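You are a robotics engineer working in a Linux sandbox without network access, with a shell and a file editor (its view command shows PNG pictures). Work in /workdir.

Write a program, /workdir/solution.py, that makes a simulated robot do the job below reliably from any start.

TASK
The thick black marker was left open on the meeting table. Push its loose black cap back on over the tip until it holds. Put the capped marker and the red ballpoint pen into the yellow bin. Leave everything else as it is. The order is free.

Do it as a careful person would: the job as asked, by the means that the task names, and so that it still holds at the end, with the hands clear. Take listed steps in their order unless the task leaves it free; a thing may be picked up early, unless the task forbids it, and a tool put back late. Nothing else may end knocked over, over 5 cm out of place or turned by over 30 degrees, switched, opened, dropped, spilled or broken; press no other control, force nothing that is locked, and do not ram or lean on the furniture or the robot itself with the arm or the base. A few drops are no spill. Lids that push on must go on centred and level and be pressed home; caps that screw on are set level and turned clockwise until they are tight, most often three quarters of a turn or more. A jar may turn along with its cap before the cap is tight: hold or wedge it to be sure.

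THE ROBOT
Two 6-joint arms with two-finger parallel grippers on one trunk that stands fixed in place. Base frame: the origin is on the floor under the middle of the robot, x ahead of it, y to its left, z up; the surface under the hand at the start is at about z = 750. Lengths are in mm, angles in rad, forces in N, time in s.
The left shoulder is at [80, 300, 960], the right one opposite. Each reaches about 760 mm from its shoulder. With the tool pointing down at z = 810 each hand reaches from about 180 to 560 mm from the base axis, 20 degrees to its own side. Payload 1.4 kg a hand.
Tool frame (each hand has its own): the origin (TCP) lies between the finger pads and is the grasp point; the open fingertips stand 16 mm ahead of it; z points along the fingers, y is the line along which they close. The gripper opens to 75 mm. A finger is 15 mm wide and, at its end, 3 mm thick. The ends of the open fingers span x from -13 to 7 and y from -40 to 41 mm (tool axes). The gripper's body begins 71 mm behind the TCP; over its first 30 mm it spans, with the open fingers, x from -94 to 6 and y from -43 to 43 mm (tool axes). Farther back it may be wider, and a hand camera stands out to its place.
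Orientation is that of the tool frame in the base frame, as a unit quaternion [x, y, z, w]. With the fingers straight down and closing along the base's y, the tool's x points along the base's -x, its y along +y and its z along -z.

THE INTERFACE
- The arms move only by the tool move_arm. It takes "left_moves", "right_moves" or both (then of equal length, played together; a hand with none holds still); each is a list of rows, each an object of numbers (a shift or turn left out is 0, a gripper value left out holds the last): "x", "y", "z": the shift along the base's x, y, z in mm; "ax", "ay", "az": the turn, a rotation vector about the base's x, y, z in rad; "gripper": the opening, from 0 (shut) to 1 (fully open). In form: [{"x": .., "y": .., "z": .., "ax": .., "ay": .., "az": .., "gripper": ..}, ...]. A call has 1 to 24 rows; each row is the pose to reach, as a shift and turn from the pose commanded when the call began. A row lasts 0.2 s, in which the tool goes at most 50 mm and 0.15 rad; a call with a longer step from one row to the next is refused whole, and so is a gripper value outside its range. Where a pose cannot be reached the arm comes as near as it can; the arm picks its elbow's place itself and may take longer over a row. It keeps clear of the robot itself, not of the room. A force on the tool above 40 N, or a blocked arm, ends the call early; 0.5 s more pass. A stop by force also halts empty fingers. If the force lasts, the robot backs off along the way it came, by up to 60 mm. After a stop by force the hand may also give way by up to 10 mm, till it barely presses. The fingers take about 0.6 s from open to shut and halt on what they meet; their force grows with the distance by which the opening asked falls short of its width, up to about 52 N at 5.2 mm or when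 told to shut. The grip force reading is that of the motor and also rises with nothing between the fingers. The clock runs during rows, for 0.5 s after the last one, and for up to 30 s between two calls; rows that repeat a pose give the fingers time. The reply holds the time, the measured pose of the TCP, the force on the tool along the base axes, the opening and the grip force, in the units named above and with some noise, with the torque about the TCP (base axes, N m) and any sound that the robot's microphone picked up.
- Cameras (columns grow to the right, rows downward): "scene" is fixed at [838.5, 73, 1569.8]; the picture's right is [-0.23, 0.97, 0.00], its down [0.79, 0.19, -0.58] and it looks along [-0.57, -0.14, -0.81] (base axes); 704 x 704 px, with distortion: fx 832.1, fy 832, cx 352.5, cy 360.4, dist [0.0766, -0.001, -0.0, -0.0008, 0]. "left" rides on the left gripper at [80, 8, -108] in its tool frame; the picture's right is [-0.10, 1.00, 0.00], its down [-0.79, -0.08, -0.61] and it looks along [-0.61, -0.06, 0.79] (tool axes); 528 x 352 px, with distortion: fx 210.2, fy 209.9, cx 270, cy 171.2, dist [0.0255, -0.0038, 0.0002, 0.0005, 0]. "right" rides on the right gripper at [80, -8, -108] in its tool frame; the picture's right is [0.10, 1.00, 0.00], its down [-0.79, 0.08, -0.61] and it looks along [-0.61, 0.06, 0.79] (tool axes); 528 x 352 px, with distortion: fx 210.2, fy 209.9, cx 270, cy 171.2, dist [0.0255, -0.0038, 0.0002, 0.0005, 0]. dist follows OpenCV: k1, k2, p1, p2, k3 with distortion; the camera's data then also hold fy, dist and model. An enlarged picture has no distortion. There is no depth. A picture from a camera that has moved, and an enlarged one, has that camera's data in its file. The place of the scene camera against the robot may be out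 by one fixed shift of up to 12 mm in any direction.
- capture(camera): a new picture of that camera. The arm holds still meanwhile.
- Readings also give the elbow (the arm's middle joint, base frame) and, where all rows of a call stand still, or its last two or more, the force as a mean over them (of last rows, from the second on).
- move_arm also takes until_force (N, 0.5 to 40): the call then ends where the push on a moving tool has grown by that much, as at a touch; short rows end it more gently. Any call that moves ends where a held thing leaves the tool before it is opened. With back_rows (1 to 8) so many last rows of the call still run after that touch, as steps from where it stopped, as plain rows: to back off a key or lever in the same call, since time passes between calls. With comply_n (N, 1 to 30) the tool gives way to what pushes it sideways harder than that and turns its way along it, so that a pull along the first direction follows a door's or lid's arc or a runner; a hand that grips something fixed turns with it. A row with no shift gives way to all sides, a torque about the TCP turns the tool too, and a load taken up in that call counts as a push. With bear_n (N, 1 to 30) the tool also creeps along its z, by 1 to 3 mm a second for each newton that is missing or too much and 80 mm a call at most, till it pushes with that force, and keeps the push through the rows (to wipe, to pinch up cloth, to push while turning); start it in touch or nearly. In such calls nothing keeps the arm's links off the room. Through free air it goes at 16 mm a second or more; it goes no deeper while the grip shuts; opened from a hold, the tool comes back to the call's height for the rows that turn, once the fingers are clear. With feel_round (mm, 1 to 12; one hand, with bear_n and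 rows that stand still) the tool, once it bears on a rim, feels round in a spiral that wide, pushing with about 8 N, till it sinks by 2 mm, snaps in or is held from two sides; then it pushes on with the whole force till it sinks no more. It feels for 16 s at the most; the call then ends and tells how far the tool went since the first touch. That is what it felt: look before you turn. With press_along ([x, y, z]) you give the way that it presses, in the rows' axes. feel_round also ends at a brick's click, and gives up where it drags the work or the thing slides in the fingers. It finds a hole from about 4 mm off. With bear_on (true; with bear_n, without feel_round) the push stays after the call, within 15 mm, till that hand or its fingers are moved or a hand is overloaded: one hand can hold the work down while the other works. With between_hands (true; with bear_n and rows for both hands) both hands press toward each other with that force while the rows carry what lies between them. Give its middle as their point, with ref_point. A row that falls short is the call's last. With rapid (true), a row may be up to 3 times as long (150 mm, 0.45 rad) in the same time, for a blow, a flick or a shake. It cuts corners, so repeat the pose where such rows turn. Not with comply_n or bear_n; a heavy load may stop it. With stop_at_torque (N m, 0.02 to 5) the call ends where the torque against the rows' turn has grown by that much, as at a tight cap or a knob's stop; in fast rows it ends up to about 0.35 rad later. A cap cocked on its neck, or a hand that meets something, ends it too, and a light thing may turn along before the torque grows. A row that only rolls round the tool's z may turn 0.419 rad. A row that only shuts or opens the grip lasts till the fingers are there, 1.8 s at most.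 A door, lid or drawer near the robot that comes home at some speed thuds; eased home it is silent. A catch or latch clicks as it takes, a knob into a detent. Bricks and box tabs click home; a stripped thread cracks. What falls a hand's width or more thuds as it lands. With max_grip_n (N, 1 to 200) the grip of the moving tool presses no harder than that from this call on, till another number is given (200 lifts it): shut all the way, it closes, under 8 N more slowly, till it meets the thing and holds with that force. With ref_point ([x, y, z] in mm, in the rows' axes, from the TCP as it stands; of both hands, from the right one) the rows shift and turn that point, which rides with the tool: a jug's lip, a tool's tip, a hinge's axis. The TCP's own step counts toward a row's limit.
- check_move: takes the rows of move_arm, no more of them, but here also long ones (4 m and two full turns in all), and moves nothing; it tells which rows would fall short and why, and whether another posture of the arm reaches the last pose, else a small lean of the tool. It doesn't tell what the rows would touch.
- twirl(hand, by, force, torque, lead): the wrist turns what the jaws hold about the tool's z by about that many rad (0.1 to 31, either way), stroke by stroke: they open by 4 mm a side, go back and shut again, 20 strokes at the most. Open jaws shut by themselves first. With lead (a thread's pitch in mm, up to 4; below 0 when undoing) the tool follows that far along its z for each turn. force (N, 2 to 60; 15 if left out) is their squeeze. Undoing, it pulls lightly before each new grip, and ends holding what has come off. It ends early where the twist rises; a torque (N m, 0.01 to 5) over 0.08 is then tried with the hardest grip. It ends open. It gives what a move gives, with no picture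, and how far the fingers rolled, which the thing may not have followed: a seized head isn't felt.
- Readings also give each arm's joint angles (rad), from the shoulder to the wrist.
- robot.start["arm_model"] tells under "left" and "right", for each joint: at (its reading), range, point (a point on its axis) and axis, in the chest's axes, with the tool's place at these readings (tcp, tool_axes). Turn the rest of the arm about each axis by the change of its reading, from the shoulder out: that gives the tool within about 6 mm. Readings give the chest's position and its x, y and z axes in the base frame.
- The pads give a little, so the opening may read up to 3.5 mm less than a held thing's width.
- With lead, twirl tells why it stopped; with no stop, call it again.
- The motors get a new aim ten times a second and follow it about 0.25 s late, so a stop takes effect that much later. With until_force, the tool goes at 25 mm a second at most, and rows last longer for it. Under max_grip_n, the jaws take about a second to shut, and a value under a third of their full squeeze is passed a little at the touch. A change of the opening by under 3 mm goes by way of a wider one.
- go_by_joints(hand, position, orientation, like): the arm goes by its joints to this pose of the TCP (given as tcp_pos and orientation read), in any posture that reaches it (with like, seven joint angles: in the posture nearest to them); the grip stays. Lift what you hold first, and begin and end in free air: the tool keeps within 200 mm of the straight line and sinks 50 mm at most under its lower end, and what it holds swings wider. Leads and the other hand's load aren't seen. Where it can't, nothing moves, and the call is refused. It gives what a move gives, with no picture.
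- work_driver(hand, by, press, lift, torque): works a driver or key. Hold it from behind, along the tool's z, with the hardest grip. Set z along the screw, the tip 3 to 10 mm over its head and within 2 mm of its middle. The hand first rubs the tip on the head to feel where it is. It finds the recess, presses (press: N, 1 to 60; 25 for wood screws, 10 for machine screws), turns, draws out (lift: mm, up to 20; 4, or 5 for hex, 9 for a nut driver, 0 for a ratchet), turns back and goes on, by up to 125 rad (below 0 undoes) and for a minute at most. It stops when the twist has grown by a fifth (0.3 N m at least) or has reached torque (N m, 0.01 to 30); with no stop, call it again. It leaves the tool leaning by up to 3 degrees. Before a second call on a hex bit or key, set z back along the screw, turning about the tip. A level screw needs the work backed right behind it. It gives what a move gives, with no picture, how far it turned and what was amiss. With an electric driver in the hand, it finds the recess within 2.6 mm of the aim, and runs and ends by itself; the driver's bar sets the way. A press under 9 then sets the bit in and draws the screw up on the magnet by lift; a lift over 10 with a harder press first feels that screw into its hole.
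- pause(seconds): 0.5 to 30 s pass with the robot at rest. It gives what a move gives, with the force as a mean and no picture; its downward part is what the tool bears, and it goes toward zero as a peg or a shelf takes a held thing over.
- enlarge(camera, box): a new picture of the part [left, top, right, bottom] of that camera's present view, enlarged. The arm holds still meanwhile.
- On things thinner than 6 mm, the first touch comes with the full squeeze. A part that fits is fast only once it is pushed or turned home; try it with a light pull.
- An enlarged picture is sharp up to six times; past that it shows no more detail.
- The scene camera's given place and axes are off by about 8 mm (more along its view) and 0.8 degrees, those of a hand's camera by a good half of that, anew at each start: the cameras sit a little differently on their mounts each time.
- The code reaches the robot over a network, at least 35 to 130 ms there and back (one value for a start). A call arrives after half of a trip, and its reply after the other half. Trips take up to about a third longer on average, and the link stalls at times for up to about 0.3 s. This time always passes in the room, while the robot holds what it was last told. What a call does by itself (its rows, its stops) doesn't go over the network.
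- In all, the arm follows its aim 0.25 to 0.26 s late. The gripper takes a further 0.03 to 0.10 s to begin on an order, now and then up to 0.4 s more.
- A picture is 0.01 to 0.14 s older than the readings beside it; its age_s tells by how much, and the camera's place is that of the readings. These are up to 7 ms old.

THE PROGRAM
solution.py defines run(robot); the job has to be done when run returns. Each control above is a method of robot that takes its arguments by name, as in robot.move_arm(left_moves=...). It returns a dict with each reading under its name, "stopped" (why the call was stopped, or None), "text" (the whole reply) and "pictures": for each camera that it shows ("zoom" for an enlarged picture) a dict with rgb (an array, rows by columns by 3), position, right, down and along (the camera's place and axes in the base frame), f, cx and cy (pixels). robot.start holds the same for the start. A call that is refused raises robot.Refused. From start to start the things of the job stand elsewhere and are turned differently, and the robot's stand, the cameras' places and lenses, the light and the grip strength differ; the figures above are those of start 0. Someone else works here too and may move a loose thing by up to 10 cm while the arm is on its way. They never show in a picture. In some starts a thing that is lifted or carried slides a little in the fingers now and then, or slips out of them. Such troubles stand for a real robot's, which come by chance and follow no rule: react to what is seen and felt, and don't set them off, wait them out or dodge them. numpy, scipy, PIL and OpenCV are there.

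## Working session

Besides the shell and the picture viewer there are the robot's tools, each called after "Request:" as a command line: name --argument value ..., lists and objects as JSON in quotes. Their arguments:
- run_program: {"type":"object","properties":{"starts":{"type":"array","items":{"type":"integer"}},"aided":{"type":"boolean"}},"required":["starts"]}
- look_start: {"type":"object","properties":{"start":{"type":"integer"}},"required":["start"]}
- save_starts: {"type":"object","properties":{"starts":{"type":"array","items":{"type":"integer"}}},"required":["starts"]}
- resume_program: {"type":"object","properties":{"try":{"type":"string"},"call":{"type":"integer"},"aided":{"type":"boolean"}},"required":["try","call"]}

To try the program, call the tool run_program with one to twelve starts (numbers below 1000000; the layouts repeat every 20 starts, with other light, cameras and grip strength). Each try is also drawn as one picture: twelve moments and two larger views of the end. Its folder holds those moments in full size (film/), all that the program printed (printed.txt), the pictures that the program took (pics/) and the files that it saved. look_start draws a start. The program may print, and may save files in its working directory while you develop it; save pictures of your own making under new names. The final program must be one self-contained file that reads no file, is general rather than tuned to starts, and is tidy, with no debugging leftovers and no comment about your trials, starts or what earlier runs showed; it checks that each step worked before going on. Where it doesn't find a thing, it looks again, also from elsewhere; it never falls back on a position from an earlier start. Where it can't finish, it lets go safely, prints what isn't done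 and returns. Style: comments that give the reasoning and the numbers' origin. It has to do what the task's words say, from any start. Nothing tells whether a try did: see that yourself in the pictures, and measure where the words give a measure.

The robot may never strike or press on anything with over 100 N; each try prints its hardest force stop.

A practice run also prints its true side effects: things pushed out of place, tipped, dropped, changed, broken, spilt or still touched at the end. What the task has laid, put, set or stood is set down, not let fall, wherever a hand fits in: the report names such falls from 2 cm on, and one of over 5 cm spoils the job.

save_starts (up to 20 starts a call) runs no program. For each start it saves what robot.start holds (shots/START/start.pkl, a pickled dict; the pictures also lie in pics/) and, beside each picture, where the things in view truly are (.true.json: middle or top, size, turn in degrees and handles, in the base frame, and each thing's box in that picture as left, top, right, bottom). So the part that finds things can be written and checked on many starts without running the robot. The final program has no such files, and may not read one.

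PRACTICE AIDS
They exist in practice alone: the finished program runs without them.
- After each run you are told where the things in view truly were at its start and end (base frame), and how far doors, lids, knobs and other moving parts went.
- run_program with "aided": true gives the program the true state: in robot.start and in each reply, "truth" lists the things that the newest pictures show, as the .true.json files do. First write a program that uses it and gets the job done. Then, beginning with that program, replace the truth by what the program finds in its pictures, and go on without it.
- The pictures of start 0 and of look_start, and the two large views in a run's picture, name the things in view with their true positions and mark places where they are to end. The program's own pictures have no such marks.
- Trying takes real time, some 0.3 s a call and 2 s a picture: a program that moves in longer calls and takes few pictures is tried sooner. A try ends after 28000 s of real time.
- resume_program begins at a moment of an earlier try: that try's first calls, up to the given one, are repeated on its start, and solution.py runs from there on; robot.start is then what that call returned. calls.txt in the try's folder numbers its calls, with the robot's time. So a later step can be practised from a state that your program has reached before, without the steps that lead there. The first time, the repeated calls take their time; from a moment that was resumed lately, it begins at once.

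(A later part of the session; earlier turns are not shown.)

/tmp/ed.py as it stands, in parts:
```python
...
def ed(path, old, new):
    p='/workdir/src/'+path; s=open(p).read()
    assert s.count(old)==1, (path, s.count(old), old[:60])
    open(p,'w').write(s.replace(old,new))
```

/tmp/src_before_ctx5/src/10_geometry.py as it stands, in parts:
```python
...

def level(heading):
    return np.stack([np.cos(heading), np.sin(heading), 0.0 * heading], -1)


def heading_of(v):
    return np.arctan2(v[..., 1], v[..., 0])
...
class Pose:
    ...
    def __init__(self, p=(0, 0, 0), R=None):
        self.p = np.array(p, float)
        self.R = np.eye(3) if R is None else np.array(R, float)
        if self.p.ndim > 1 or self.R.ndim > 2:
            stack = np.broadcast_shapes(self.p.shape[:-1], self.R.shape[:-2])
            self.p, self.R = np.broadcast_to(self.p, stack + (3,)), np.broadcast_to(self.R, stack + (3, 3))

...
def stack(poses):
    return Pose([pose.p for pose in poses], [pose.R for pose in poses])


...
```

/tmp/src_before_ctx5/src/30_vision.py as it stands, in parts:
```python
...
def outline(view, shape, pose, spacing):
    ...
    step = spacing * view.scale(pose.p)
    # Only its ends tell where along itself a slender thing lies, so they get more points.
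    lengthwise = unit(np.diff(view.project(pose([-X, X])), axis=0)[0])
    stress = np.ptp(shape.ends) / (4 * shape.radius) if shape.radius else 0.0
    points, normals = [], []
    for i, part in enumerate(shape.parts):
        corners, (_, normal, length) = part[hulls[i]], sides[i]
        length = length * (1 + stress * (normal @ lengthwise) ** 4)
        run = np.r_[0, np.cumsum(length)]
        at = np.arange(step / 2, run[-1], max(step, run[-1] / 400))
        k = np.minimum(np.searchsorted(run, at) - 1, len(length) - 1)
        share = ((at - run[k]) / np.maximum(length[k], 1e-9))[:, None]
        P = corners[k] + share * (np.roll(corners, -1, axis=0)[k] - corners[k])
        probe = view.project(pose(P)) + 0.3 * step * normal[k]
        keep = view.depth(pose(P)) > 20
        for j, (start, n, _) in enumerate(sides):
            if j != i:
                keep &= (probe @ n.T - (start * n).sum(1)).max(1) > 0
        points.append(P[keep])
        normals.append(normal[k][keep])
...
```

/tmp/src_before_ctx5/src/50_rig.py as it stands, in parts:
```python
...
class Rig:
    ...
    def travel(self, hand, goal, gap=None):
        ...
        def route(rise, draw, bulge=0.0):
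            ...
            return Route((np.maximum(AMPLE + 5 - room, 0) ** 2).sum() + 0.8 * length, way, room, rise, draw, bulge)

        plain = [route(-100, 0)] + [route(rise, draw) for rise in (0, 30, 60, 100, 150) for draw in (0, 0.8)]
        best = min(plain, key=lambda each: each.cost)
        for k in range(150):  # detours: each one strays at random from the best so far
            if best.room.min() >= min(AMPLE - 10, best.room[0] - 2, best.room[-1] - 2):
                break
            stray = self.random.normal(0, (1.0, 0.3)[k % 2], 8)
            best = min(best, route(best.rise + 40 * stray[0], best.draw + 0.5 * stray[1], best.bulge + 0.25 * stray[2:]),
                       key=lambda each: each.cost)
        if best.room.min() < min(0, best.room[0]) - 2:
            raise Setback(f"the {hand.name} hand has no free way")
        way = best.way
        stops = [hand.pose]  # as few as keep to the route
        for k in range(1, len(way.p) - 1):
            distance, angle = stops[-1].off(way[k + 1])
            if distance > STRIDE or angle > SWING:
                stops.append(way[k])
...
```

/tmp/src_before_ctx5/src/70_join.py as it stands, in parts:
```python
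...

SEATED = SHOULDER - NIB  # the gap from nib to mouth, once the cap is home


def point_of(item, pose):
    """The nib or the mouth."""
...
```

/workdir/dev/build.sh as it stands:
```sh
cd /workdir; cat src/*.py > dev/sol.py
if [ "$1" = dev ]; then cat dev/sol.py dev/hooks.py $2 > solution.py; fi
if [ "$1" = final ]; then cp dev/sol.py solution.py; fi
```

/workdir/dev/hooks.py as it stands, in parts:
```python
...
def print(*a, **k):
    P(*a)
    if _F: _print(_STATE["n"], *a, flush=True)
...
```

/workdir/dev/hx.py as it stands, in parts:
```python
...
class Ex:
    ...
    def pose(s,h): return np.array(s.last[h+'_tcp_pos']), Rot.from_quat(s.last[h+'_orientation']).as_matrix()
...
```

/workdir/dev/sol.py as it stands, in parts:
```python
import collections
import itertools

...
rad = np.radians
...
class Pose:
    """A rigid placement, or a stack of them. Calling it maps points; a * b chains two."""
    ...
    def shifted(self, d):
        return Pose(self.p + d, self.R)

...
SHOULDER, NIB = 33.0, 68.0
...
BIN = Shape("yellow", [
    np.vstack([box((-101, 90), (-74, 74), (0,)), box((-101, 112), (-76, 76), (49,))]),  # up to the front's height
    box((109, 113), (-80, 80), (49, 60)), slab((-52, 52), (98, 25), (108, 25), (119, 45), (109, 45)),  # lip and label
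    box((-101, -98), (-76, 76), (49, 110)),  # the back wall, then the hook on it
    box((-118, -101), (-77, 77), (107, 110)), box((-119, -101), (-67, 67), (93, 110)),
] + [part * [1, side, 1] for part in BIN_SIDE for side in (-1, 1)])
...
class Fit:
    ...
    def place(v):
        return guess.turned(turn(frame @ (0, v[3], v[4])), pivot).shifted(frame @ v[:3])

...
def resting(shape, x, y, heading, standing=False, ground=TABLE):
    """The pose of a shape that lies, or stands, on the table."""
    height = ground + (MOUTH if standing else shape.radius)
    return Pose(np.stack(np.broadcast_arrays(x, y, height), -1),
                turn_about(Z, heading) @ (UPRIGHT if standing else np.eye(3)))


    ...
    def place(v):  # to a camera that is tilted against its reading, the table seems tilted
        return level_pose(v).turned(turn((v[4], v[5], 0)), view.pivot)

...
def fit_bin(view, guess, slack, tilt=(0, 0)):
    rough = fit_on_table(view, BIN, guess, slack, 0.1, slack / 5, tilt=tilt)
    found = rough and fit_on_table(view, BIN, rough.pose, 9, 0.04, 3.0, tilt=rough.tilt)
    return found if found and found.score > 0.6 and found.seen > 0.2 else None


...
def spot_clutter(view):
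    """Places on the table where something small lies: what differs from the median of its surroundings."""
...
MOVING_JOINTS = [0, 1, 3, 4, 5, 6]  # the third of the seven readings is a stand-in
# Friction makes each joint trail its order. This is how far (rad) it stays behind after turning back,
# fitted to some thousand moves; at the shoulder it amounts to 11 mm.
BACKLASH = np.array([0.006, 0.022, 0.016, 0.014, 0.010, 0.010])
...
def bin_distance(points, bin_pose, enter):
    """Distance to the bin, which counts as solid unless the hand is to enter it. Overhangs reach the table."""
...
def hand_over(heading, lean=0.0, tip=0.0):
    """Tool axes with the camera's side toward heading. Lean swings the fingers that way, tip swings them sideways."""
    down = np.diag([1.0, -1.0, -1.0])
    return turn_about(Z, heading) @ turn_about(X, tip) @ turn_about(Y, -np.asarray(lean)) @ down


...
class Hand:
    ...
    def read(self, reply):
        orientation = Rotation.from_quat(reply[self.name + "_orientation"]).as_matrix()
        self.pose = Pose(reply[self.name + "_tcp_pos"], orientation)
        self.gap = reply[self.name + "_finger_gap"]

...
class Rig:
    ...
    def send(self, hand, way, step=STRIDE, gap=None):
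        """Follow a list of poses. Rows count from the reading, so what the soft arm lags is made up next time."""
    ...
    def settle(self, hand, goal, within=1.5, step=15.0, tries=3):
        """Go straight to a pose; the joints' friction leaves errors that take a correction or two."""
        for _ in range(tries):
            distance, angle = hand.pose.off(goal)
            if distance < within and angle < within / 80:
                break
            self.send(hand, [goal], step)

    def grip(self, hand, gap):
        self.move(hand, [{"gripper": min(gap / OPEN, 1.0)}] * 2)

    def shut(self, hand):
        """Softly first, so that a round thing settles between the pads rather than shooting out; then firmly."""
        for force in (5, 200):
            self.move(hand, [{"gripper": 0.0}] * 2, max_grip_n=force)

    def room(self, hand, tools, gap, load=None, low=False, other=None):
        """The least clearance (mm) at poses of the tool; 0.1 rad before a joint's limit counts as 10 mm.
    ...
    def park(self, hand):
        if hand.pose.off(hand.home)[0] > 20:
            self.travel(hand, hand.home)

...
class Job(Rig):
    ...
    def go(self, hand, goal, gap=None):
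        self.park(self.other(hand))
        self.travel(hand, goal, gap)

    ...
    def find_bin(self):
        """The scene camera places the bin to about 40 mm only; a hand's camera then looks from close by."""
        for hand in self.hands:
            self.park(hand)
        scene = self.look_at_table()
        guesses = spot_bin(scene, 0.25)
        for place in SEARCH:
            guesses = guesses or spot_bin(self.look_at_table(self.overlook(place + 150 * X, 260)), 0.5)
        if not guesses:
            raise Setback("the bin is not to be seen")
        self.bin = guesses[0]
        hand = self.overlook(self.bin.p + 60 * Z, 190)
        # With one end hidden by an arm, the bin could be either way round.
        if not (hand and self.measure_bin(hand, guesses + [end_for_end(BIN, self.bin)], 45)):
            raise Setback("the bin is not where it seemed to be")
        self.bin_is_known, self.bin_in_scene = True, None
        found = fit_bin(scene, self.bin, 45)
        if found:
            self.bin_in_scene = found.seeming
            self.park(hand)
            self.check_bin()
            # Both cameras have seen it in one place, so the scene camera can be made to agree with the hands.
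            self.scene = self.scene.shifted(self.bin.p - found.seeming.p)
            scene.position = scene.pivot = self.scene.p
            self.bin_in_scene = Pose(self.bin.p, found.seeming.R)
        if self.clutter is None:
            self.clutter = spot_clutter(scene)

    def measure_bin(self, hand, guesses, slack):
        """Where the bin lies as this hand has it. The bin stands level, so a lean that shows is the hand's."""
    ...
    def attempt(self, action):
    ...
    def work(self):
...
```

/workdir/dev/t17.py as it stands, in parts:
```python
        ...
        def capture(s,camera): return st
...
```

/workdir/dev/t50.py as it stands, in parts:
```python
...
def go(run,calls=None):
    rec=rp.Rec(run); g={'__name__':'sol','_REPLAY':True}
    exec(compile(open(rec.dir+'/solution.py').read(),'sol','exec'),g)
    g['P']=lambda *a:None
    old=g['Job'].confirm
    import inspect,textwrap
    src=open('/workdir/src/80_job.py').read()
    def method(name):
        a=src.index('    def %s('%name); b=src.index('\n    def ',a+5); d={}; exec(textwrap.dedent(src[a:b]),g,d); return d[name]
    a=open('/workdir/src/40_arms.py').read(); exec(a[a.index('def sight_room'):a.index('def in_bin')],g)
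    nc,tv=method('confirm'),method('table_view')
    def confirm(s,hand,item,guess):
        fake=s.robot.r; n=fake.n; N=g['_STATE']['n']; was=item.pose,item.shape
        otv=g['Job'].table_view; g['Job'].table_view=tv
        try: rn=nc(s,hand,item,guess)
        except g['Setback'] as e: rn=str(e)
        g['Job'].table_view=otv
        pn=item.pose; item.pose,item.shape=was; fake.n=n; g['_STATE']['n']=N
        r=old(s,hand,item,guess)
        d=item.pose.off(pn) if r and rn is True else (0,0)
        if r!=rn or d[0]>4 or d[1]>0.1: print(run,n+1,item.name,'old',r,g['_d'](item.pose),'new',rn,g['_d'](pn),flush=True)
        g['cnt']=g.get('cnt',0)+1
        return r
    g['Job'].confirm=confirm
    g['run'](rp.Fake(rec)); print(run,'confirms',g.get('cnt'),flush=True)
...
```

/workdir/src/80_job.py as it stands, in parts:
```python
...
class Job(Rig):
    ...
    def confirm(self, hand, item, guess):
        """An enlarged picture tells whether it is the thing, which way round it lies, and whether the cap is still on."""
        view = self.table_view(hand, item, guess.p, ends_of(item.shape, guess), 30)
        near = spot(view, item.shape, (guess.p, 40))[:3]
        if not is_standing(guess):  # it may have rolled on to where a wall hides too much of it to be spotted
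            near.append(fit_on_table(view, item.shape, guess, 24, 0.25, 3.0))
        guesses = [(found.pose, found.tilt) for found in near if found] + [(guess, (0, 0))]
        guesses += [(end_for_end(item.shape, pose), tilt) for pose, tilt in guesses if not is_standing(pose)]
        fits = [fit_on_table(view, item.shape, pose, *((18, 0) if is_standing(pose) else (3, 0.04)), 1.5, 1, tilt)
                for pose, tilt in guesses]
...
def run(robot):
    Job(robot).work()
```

```bash
cd /workdir && python - <<'EOF'
import sys; sys.path.insert(0,'/tmp')
from ed import ed
ed('80_job.py','''        self.bin_is_known, self.bin_in_scene = True, None
        found = fit_bin(scene, self.bin, 45)
        if found:
            self.bin_in_scene = found.seeming
''','''        found = fit_bin(scene, self.bin, 45)
        self.bin_in_scene = found and found.seeming
        if found:
''')
ed('80_job.py','''            self.clutter = spot_clutter(scene)
''','''            self.clutter = spot_clutter(scene)
        self.bin_is_known = True
''')
ed('40_arms.py','''# Friction makes each joint trail its order. This is how far (rad) it stays behind after turning back,
# fitted to some thousand moves; at the shoulder it amounts to 11 mm.''','''# Friction makes each joint trail its order. This is how far (rad) it stays behind after turning back,
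# measured as order less reading; at the shoulder it amounts to 11 mm.''')
ed('10_geometry.py','''import collections
''','''"""Put the cap on the black marker, then lay the marker and the red pen into the yellow bin.

There is no depth picture, and the soft arms' readings are off by millimetres and degrees. So everything
is found by laying the outline of its known shape over a picture: the scene camera gives a hint, and the
camera of the hand that is to act gives the place. Each step ends with a check; a step that has not worked
raises Setback, after which the job takes stock and goes on from what it finds.

Lengths are in mm and angles in rad, in the base frame unless a comment says otherwise.
"""
import collections
''')
EOF
bash dev/build.sh; cat > dev/lint.py <<'EOF'
import ast,collections
src=open('/workdir/dev/sol.py').read(); t=ast.parse(src)
for i,l in enumerate(src.splitlines(),1):
    if len(l)>120: print('long',i,len(l),l[:80])
    if l!=l.rstrip(): print('trail',i)
loads=collections.Counter()
for n in ast.walk(t):
    if isinstance(n,ast.Name) and isinstance(n.ctx,ast.Load): loads[n.id]+=1
    if isinstance(n,ast.Attribute) and isinstance(n.ctx,ast.Load): loads[n.attr]+=1
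for n in ast.walk(t):
    if isinstance(n,(ast.FunctionDef,ast.ClassDef)) and not loads[n.name] and not n.name.startswith('__'): print('unused def',n.name)
    if isinstance(n,ast.Attribute) and isinstance(n.ctx,ast.Store) and not loads[n.attr]: print('unused attr',n.attr,n.lineno)
for n in t.body:
    if isinstance(n,ast.Assign):
        for x in ast.walk(n):
            if isinstance(x,ast.Name) and isinstance(x.ctx,ast.Store) and not loads[x.id]: print('unused global',x.id)
    if isinstance(n,(ast.Import,ast.ImportFrom)):
        for a in n.names:
            if not loads[a.asname or a.name]: print('unused import',a.name)
import builtins
glob={x.id for n in t.body if not isinstance(n,(ast.FunctionDef,ast.ClassDef)) for x in ast.walk(n) if isinstance(x,ast.Name)}|{n.name for n in t.body if hasattr(n,'name')}|{a.asname or a.name for n in t.body if isinstance(n,(ast.Import,ast.ImportFrom)) for a in n.names}|set(dir(builtins))
tops=[n for n in t.body if isinstance(n,ast.FunctionDef)]+[m for n in t.body if isinstance(n,ast.ClassDef) for m in n.body if isinstance(m,ast.FunctionDef)]
for f in tops:
    ld={x.id for x in ast.walk(f) if isinstance(x,ast.Name) and isinstance(x.ctx,ast.Load)}
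    st={x.id for x in ast.walk(f) if isinstance(x,ast.Name) and isinstance(x.ctx,ast.Store)}|{x.arg for x in ast.walk(f) if isinstance(x,ast.arg)}|{x.name for x in ast.walk(f) if isinstance(x,(ast.FunctionDef,ast.ExceptHandler)) and x is not f and x.name}
    for v in st-ld-{'_','self'}: print('unused local',f.name,v)
    for v in ld-st-glob: print('undefined',f.name,v)
    for v in st&(glob-set(dir(builtins)))&{n.name for n in t.body if hasattr(n,'name')}: print('shadows',f.name,v)
EOF
python dev/lint.py
```

```text
long 985 121             best = min(best, route(best.rise + 40 * stray[0], best.draw + 0.5 * 
long 1604 122         """An enlarged picture tells whether it is the thing, which way round it
unused def level
unused global SEATED
shadows outline run
shadows __init__ stack
```

```bash
cd /workdir && python - <<'EOF'
import sys; sys.path.insert(0,'/tmp')
from ed import ed
ed('10_geometry.py','''def level(heading):
    return np.stack([np.cos(heading), np.sin(heading), 0.0 * heading], -1)


''','')
ed('10_geometry.py','''            stack = np.broadcast_shapes(self.p.shape[:-1], self.R.shape[:-2])
            self.p, self.R = np.broadcast_to(self.p, stack + (3,)), np.broadcast_to(self.R, stack + (3, 3))''','''            size = np.broadcast_shapes(self.p.shape[:-1], self.R.shape[:-2])
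            self.p, self.R = np.broadcast_to(self.p, size + (3,)), np.broadcast_to(self.R, size + (3, 3))''')
ed('70_join.py','''SEATED = SHOULDER - NIB  # the gap from nib to mouth, once the cap is home


''','')
ed('30_vision.py','''        run = np.r_[0, np.cumsum(length)]
        at = np.arange(step / 2, run[-1], max(step, run[-1] / 400))
        k = np.minimum(np.searchsorted(run, at) - 1, len(length) - 1)
        share = ((at - run[k]) / np.maximum(length[k], 1e-9))[:, None]''','''        total = np.r_[0, np.cumsum(length)]
        at = np.arange(step / 2, total[-1], max(step, total[-1] / 400))
        k = np.minimum(np.searchsorted(total, at) - 1, len(length) - 1)
        share = ((at - total[k]) / np.maximum(length[k], 1e-9))[:, None]''')
ed('50_rig.py','''            best = min(best, route(best.rise + 40 * stray[0], best.draw + 0.5 * stray[1], best.bulge + 0.25 * stray[2:]),
                       key=lambda each: each.cost)''','''            detour = route(best.rise + 40 * stray[0], best.draw + 0.5 * stray[1], best.bulge + 0.25 * stray[2:])
            best = min(best, detour, key=lambda each: each.cost)''')
ed('80_job.py','''"""An enlarged picture tells whether it is the thing, which way round it lies, and whether the cap is still on."""''','''"""An enlarged picture tells whether it is the thing, which way round it lies, and if the cap is still on."""''')
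EOF
L='def level(heading): return np.stack([np.cos(heading), np.sin(heading), 0.0 * heading], -1)'; echo "$L" >> dev/dv.py; echo "$L" >> dev/hooks.py; bash dev/build.sh dev; python dev/lint.py
```

```text
unused def run
```

Request:
run_program --starts '[155,160,161,162,163,164,165,166,167,168,169,170]'

```text
start 155: the program ran to its end; ended at 309 s after 187 calls; force stops 0; side effects: none; picture: runs/027_start155/film.png
truly, at the start (base frame, mm): permanent marker middle [319.0, 102.0, 758.0], turned -97.0 degrees; parts bin middle [546.0, -59.0, 805.0], turned 23.0 degrees; ballpoint pen middle [374.0, -237.0, 755.0], turned -70.0 degrees; red pen button middle [308.0, -262.0, 755.0], slid to -0.0 (shut 0.0, open 5.0); pencil middle [460.0, 169.0, 754.0], turned -85.0 degrees; marker cap middle [301.0, -100.0, 771.0], turned -90.0 degrees; ballpoint pen middle [570.0, 595.0, 755.0], turned 169.0 degrees; cable box lid middle [706.0, -100.0, 748.0], turned to -0.0 degrees (shut 0.0, open 105.0); clear pen button middle [584.0, 665.0, 755.0], slid to -0.0 (shut 0.0, open 5.0); ballpoint pen middle [657.0, 618.0, 755.0], turned 26.0 degrees
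truly, at the end (base frame, mm): permanent marker middle [543.0, -44.0, 767.0], turned 96.0 degrees; parts bin middle [547.0, -62.0, 805.0], turned 24.0 degrees; ballpoint pen middle [579.0, -91.0, 761.0], turned -54.0 degrees; pencil middle [460.0, 169.0, 754.0], turned -85.0 degrees; red pen button middle [521.0, -132.0, 761.0], slid to -0.0 (shut 0.0, open 5.0); marker cap middle [596.0, -34.0, 767.0], turned -79.0 degrees; cable box lid middle [706.0, -100.0, 748.0], turned to -0.0 degrees (shut 0.0, open 105.0)
truly, parts that move: red pen button slides from 0 (shut) to 5 (open) mm: -0 at the start, -0 to -0 on the way, -0 at the end; cable box lid turns from 0 (shut) to 105 (open) degrees: -0 at the start, -0 to -0 on the way, -0 at the end; clear pen button slides from 0 (shut) to 5 (open) mm: -0 at the start, -0 to -0 on the way, -0 at the end

start 160: the program ran to its end; ended at 301 s after 189 calls; force stops 0; side effects: none; picture: runs/027_start160/film.png
truly, at the start (base frame, mm): permanent marker middle [369.0, 152.0, 758.0], turned -97.0 degrees; parts bin middle [564.0, 4.0, 805.0], turned -98.0 degrees; ballpoint pen middle [424.0, -187.0, 755.0], turned -70.0 degrees; red pen button middle [358.0, -212.0, 755.0], slid to -0.0 (shut 0.0, open 5.0); pencil middle [510.0, 219.0, 754.0], turned -85.0 degrees; marker cap middle [351.0, -50.0, 771.0], turned -90.0 degrees; ballpoint pen middle [620.0, 645.0, 755.0], turned 169.0 degrees
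truly, at the end (base frame, mm): permanent marker middle [580.0, 11.0, 765.0], turned -11.0 degrees; parts bin middle [563.0, 6.0, 805.0], turned -98.0 degrees; ballpoint pen middle [597.0, 10.0, 761.0], turned -9.0 degrees; pencil middle [510.0, 219.0, 754.0], turned -85.0 degrees; marker cap middle [571.0, -43.0, 765.0], turned -11.0 degrees; red pen button middle [587.0, -60.0, 761.0], slid to -0.0 (shut 0.0, open 5.0)
truly, parts that move: red pen button slides from 0 (shut) to 5 (open) mm: -0 at the start, -0 to -0 on the way, -0 at the end; cable box lid turns from 0 (shut) to 105 (open) degrees: -0 at the start, -0 to -0 on the way, -0 at the end

start 161: the program ran to its end; ended at 322 s after 192 calls; force stops 0; side effects: none; picture: runs/027_start161/film.png
truly, at the start (base frame, mm): permanent marker middle [369.0, 152.0, 758.0], turned -97.0 degrees; parts bin middle [601.0, -35.0, 805.0], turned 9.0 degrees; ballpoint pen middle [424.0, -187.0, 755.0], turned -70.0 degrees; red pen button middle [358.0, -212.0, 755.0], slid to -0.0 (shut 0.0, open 5.0); pencil middle [510.0, 219.0, 754.0], turned -85.0 degrees; marker cap middle [351.0, -50.0, 771.0], turned -90.0 degrees; ballpoint pen middle [620.0, 645.0, 755.0], turned 169.0 degrees
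truly, at the end (base frame, mm): permanent marker middle [624.0, -51.0, 765.0], turned 74.0 degrees; parts bin middle [608.0, -35.0, 805.0], turned 10.0 degrees; ballpoint pen middle [625.0, -4.0, 761.0], turned -97.0 degrees; pencil middle [510.0, 219.0, 754.0], turned -85.0 degrees; red pen button middle [555.0, 4.0, 761.0], slid to -0.0 (shut 0.0, open 5.0); marker cap middle [676.0, -65.0, 765.0], turned 74.0 degrees
truly, parts that move: red pen button slides from 0 (shut) to 5 (open) mm: -0 at the start, -0 to -0 on the way, -0 at the end; cable box lid turns from 0 (shut) to 105 (open) degrees: -0 at the start, -0 to -0 on the way, -0 at the end

start 162: the program ran to its end; ended at 296 s after 169 calls; force stops 0; side effects: none; picture: runs/027_start162/film.png
truly, at the start (base frame, mm): permanent marker middle [319.0, 102.0, 758.0], turned -97.0 degrees; parts bin middle [567.0, -110.0, 805.0], turned 88.0 degrees; ballpoint pen middle [374.0, -237.0, 755.0], turned -70.0 degrees; red pen button middle [308.0, -262.0, 755.0], slid to -0.0 (shut 0.0, open 5.0); pencil middle [460.0, 169.0, 754.0], turned -85.0 degrees; marker cap middle [301.0, -100.0, 771.0], turned -90.0 degrees; ballpoint pen middle [570.0, 595.0, 755.0], turned 169.0 degrees; cable box lid middle [706.0, -100.0, 748.0], turned to -0.0 degrees (shut 0.0, open 105.0); ballpoint pen middle [657.0, 618.0, 755.0], turned 26.0 degrees; clear pen button middle [584.0, 665.0, 755.0], slid to -0.0 (shut 0.0, open 5.0)
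truly, at the end (base frame, mm): permanent marker middle [597.0, -119.0, 765.0], turned -168.0 degrees; parts bin middle [567.0, -110.0, 805.0], turned 88.0 degrees; ballpoint pen middle [614.0, -101.0, 761.0], turned -168.0 degrees; pencil middle [460.0, 169.0, 754.0], turned -85.0 degrees; marker cap middle [584.0, -66.0, 764.0], turned 12.0 degrees; red pen button middle [598.0, -32.0, 761.0], slid to -0.0 (shut 0.0, open 5.0); cable box lid middle [706.0, -100.0, 748.0], turned to -0.0 degrees (shut 0.0, open 105.0)
truly, parts that move: red pen button slides from 0 (shut) to 5 (open) mm: -0 at the start, -0 to -0 on the way, -0 at the end; cable box lid turns from 0 (shut) to 105 (open) degrees: -0 at the start, -0 to -0 on the way, -0 at the end; clear pen button slides from 0 (shut) to 5 (open) mm: -0 at the start, -0 to -0 on the way, -0 at the end

start 163: the program ran to its end; ended at 317 s after 188 calls; force stops 0; side effects: none; picture: runs/027_start163/film.png
truly, at the start (base frame, mm): permanent marker middle [369.0, 102.0, 758.0], turned -97.0 degrees; parts bin middle [617.0, -105.0, 805.0], turned 4.0 degrees; ballpoint pen middle [424.0, -237.0, 755.0], turned -70.0 degrees; red pen button middle [358.0, -262.0, 755.0], slid to -0.0 (shut 0.0, open 5.0); pencil middle [510.0, 169.0, 754.0], turned -85.0 degrees; marker cap middle [351.0, -100.0, 771.0], turned -90.0 degrees; ballpoint pen middle [620.0, 595.0, 755.0], turned 169.0 degrees; cable box lid middle [756.0, -100.0, 748.0], turned to -0.0 degrees (shut 0.0, open 105.0)
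truly, at the end (base frame, mm): permanent marker middle [635.0, -103.0, 765.0], turned -108.0 degrees; parts bin middle [623.0, -104.0, 805.0], turned 5.0 degrees; ballpoint pen middle [644.0, -73.0, 761.0], turned -100.0 degrees; pencil middle [510.0, 169.0, 754.0], turned -85.0 degrees; marker cap middle [687.0, -119.0, 765.0], turned 72.0 degrees; cable box lid middle [756.0, -100.0, 748.0], turned to -0.0 degrees (shut 0.0, open 105.0)
truly, parts that move: red pen button slides from 0 (shut) to 5 (open) mm: -0 at the start, -0 to -0 on the way, -0 at the end; cable box lid turns from 0 (shut) to 105 (open) degrees: -0 at the start, -0 to -0 on the way, -0 at the end

start 164: the program ran to its end; ended at 294 s after 181 calls; force stops 0; side effects: none; picture: runs/027_start164/film.png
truly, at the start (base frame, mm): permanent marker middle [369.0, 152.0, 758.0], turned -97.0 degrees; parts bin middle [591.0, -94.0, 805.0], turned -93.0 degrees; ballpoint pen middle [424.0, -187.0, 755.0], turned -70.0 degrees; red pen button middle [358.0, -212.0, 755.0], slid to -0.0 (shut 0.0, open 5.0); pencil middle [510.0, 219.0, 754.0], turned -85.0 degrees; marker cap middle [351.0, -50.0, 771.0], turned -90.0 degrees; ballpoint pen middle [620.0, 645.0, 755.0], turned 169.0 degrees
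truly, at the end (base frame, mm): permanent marker middle [613.0, -92.0, 765.0], turned -14.0 degrees; parts bin middle [587.0, -93.0, 805.0], turned -93.0 degrees; ballpoint pen middle [627.0, -93.0, 761.0], turned -13.0 degrees; pencil middle [510.0, 219.0, 754.0], turned -85.0 degrees; marker cap middle [602.0, -145.0, 765.0], turned -14.0 degrees; red pen button middle [612.0, -162.0, 761.0], slid to -0.0 (shut 0.0, open 5.0)
truly, parts that move: red pen button slides from 0 (shut) to 5 (open) mm: -0 at the start, -0 to -0 on the way, -0 at the end; cable box lid turns from 0 (shut) to 105 (open) degrees: -0 at the start, -0 to -0 on the way, -0 at the end

start 165: the program ran to its end; ended at 298 s after 184 calls; force stops 0; side effects: none; picture: runs/027_start165/film.png
truly, at the start (base frame, mm): permanent marker middle [369.0, 152.0, 758.0], turned -97.0 degrees; parts bin middle [631.0, -134.0, 805.0], turned 83.0 degrees; ballpoint pen middle [424.0, -187.0, 755.0], turned -70.0 degrees; red pen button middle [358.0, -212.0, 755.0], slid to -0.0 (shut 0.0, open 5.0); pencil middle [510.0, 219.0, 754.0], turned -85.0 degrees; marker cap middle [351.0, -50.0, 771.0], turned -90.0 degrees; ballpoint pen middle [620.0, 645.0, 755.0], turned 169.0 degrees
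truly, at the end (base frame, mm): permanent marker middle [681.0, -141.0, 765.0], turned 172.0 degrees; parts bin middle [631.0, -134.0, 805.0], turned 83.0 degrees; ballpoint pen middle [662.0, -136.0, 761.0], turned -3.0 degrees; pencil middle [510.0, 219.0, 754.0], turned -85.0 degrees; red pen button middle [659.0, -207.0, 761.0], slid to -0.0 (shut 0.0, open 5.0); marker cap middle [688.0, -87.0, 764.0], turned -8.0 degrees
truly, parts that move: red pen button slides from 0 (shut) to 5 (open) mm: -0 at the start, -0 to -0 on the way, -0 at the end; cable box lid turns from 0 (shut) to 105 (open) degrees: -0 at the start, -0 to -0 on the way, -0 at the end

start 166: the program ran to its end; ended at 368 s after 204 calls; force stops 0; side effects: none; picture: runs/027_start166/film.png
truly, at the start (base frame, mm): permanent marker middle [319.0, 202.0, 758.0], turned -97.0 degrees; parts bin middle [581.0, -41.0, 805.0], turned 103.0 degrees; ballpoint pen middle [374.0, -137.0, 755.0], turned -70.0 degrees; pencil middle [460.0, 269.0, 754.0], turned -85.0 degrees; red pen button middle [308.0, -162.0, 755.0], slid to -0.0 (shut 0.0, open 5.0); marker cap middle [301.0, 0.0, 771.0], turned -90.0 degrees; cable box lid middle [706.0, 0.0, 748.0], turned to -0.0 degrees (shut 0.0, open 105.0)
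truly, at the end (base frame, mm): permanent marker middle [608.0, -48.0, 765.0], turned 15.0 degrees; parts bin middle [579.0, -42.0, 805.0], turned 103.0 degrees; ballpoint pen middle [628.0, -34.0, 761.0], turned -168.0 degrees; pencil middle [460.0, 269.0, 754.0], turned -85.0 degrees; marker cap middle [623.0, -100.0, 764.0], turned -165.0 degrees; red pen button middle [612.0, 35.0, 761.0], slid to -0.0 (shut 0.0, open 5.0)
truly, parts that move: red pen button slides from 0 (shut) to 5 (open) mm: -0 at the start, -0 to -0 on the way, -0 at the end; cable box lid turns from 0 (shut) to 105 (open) degrees: -0 at the start, -0 to -0 on the way, -0 at the end; white pen button slides from 0 (shut) to 5 (open) mm: -0 at the start, -0 to -0 on the way, -0 at the end

start 167: the program ran to its end; ended at 285 s after 171 calls; force stops 0; side effects: none; picture: runs/027_start167/film.png
truly, at the start (base frame, mm): permanent marker middle [369.0, 152.0, 758.0], turned -97.0 degrees; parts bin middle [542.0, -11.0, 805.0], turned 0.0 degrees; ballpoint pen middle [424.0, -187.0, 755.0], turned -70.0 degrees; red pen button middle [358.0, -212.0, 755.0], slid to -0.0 (shut 0.0, open 5.0); pencil middle [510.0, 219.0, 754.0], turned -85.0 degrees; marker cap middle [351.0, -50.0, 771.0], turned -90.0 degrees; ballpoint pen middle [620.0, 645.0, 755.0], turned 169.0 degrees
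truly, at the end (base frame, mm): permanent marker middle [549.0, -31.0, 765.0], turned 104.0 degrees; parts bin middle [542.0, -10.0, 805.0], turned 0.0 degrees; ballpoint pen middle [555.0, 31.0, 761.0], turned -98.0 degrees; pencil middle [510.0, 219.0, 754.0], turned -85.0 degrees; red pen button middle [485.0, 40.0, 761.0], slid to -0.0 (shut 0.0, open 5.0); marker cap middle [602.0, -16.0, 764.0], turned -76.0 degrees
truly, parts that move: red pen button slides from 0 (shut) to 5 (open) mm: -0 at the start, -0 to -0 on the way, -0 at the end; cable box lid turns from 0 (shut) to 105 (open) degrees: -0 at the start, -0 to -0 on the way, -0 at the end

start 168: the program ran to its end; ended at 294 s after 179 calls; force stops 0; side effects: none; picture: runs/027_start168/film.png
truly, at the start (base frame, mm): permanent marker middle [369.0, 152.0, 758.0], turned -97.0 degrees; parts bin middle [620.0, -154.0, 805.0], turned 108.0 degrees; ballpoint pen middle [424.0, -187.0, 755.0], turned -70.0 degrees; red pen button middle [358.0, -212.0, 755.0], slid to -0.0 (shut 0.0, open 5.0); pencil middle [510.0, 219.0, 754.0], turned -85.0 degrees; marker cap middle [351.0, -50.0, 771.0], turned -90.0 degrees; ballpoint pen middle [620.0, 645.0, 755.0], turned 169.0 degrees
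truly, at the end (base frame, mm): permanent marker middle [670.0, -152.0, 764.0], turned -164.0 degrees; parts bin middle [620.0, -154.0, 805.0], turned 109.0 degrees; ballpoint pen middle [686.0, -152.0, 761.0], turned -164.0 degrees; pencil middle [510.0, 219.0, 754.0], turned -85.0 degrees; marker cap middle [654.0, -100.0, 765.0], turned -164.0 degrees; red pen button middle [666.0, -85.0, 761.0], slid to -0.0 (shut 0.0, open 5.0)
truly, parts that move: red pen button slides from 0 (shut) to 5 (open) mm: -0 at the start, -0 to -0 on the way, -0 at the end; cable box lid turns from 0 (shut) to 105 (open) degrees: -0 at the start, -0 to -0 on the way, -0 at the end

start 169: the program ran to its end; ended at 294 s after 177 calls; force stops 0; side effects: none; picture: runs/027_start169/film.png
truly, at the start (base frame, mm): permanent marker middle [319.0, 152.0, 758.0], turned -97.0 degrees; parts bin middle [489.0, -22.0, 805.0], turned -87.0 degrees; ballpoint pen middle [374.0, -187.0, 755.0], turned -70.0 degrees; pencil middle [460.0, 219.0, 754.0], turned -85.0 degrees; red pen button middle [308.0, -212.0, 755.0], slid to -0.0 (shut 0.0, open 5.0); marker cap middle [301.0, -50.0, 771.0], turned -90.0 degrees; ballpoint pen middle [570.0, 645.0, 755.0], turned 169.0 degrees; cable box lid middle [706.0, -50.0, 748.0], turned to -0.0 degrees (shut 0.0, open 105.0); white pen button middle [688.0, 605.0, 755.0], slid to -0.0 (shut 0.0, open 5.0)
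truly, at the end (base frame, mm): permanent marker middle [519.0, -12.0, 774.0], turned 37.0 degrees; parts bin middle [486.0, -20.0, 805.0], turned -87.0 degrees; ballpoint pen middle [515.0, -10.0, 761.0], turned -10.0 degrees; pencil middle [460.0, 219.0, 754.0], turned -85.0 degrees; red pen button middle [504.0, -80.0, 761.0], slid to -0.0 (shut 0.0, open 5.0); marker cap middle [538.0, -63.0, 767.0], turned -166.0 degrees; cable box lid middle [706.0, -50.0, 748.0], turned to -0.0 degrees (shut 0.0, open 105.0)
truly, parts that move: red pen button slides from 0 (shut) to 5 (open) mm: -0 at the start, -0 to -0 on the way, -0 at the end; cable box lid turns from 0 (shut) to 105 (open) degrees: -0 at the start, -0 to -0 on the way, -0 at the end; white pen button slides from 0 (shut) to 5 (open) mm: -0 at the start, -0 to -0 on the way, -0 at the end

start 170: the program ran to its end; ended at 297 s after 168 calls; force stops 0; side effects: none; picture: runs/027_start170/film.png
truly, at the start (base frame, mm): permanent marker middle [369.0, 202.0, 758.0], turned -97.0 degrees; parts bin middle [557.0, -6.0, 805.0], turned -4.0 degrees; ballpoint pen middle [424.0, -137.0, 755.0], turned -70.0 degrees; pencil middle [510.0, 269.0, 754.0], turned -85.0 degrees; red pen button middle [358.0, -162.0, 755.0], slid to -0.0 (shut 0.0, open 5.0); marker cap middle [351.0, 0.0, 771.0], turned -90.0 degrees
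truly, at the end (base frame, mm): permanent marker middle [564.0, 9.0, 765.0], turned 81.0 degrees; parts bin middle [559.0, -5.0, 805.0], turned -4.0 degrees; ballpoint pen middle [575.0, 28.0, 761.0], turned -94.0 degrees; pencil middle [510.0, 269.0, 754.0], turned -85.0 degrees; red pen button middle [504.0, 31.0, 761.0], slid to -0.0 (shut 0.0, open 5.0); marker cap middle [618.0, 2.0, 764.0], turned -99.0 degrees
truly, parts that move: red pen button slides from 0 (shut) to 5 (open) mm: -0 at the start, -0 to -0 on the way, -0 at the end; cable box lid turns from 0 (shut) to 105 (open) degrees: -0 at the start, -0 to -0 on the way, -0 at the end
```

```bash
cd /workdir && cat > dev/e9.py <<'EOF'
def _experiment(robot):
    job = Job(robot)
    rnd = np.random.default_rng(int(abs(robot.start["pictures"]["scene"]["position"][0]) * 10))
    while not job.attempt(job.find_bin): pass
    T = _STATE["truth"]; c = np.array(T["marker cap"]["centre"], float)
    def rod(dx, dy, hd, half, r): return np.array([c[0] + dx, c[1] + dy, 750 + r]) + np.outer(np.linspace(-half, half, 9), level(np.array(rad(hd)))), r
    rods = [(c[None], 9), rod(18, 202, -66, 68, 8), rod(73, -137, 19.5, 72, 5), rod(159, 269, 5, 90, 4)]
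    true = resting(BIN, *T["parts bin"]["centre"][:2], rad(T["parts bin"]["yaw"]))
    best = None; want = rnd.uniform(22, 40)
    for _ in range(400):
        d = level(np.array(rnd.uniform(np.pi / 2, 3 * np.pi / 2))) * rnd.uniform(50, 100)
        ds = [(bin_distance(p, true.shifted(d), False) - r).min() for p, r in rods]
        m = -abs(ds[0] - want) - 0.1 * min(ds[1:3])
        if min(ds) > 20 and (best is None or m > best[0]): best = m, d, ds
    _, d, ds = best
    print("DRAG", d.round(), np.round(ds))
    ops = []
    for hand in job.hands:
        for p, hd in (((-10, 76, 104), 0), ((-10, -76, 104), 0), ((-108, 0, 104), np.pi / 2)):
            for flip in (0, np.pi):
                for lean in (0, -0.3, 0.3):
                    tool = job.bin * Pose(p, hand_over(hd + flip, lean))
                    way = stack([tool, tool.shifted(d), tool.shifted(70 * Z), tool.shifted(d + 70 * Z)])
                    b = job.bin; job.bin = None; r = job.room(hand, way, 50).min(); job.bin = b
                    ops.append((min(r, 30) - 10 * abs(lean), hand, tool))
    r, hand, tool = max(ops, key=lambda o: o[0])
    job.go(hand, tool.shifted(70 * Z), 60); job.settle(hand, tool, 3); job.shut(hand)
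    job.send(hand, [hand.pose.shifted(d / 2), hand.pose.shifted(d)], 10); job.grip(hand, 55)
    job.send(hand, [hand.pose.shifted(80 * Z)], 10)
    job.bin = job.bin.shifted(d); job.park(hand); robot.capture(camera="scene")
    t = _STATE["truth"]["parts bin"]; true = resting(BIN, *t["centre"][:2], rad(t["yaw"]))
    print("DRAGGED", t["centre"], t["yaw"], np.round([(bin_distance(p, true, False) - r).min() for p, r in rods]))
    job.bin = job.bin.shifted(-d)
    job.work()
_MAX = 450
EOF
bash dev/build.sh dev dev/e9.py
```

```text
(no output)
```

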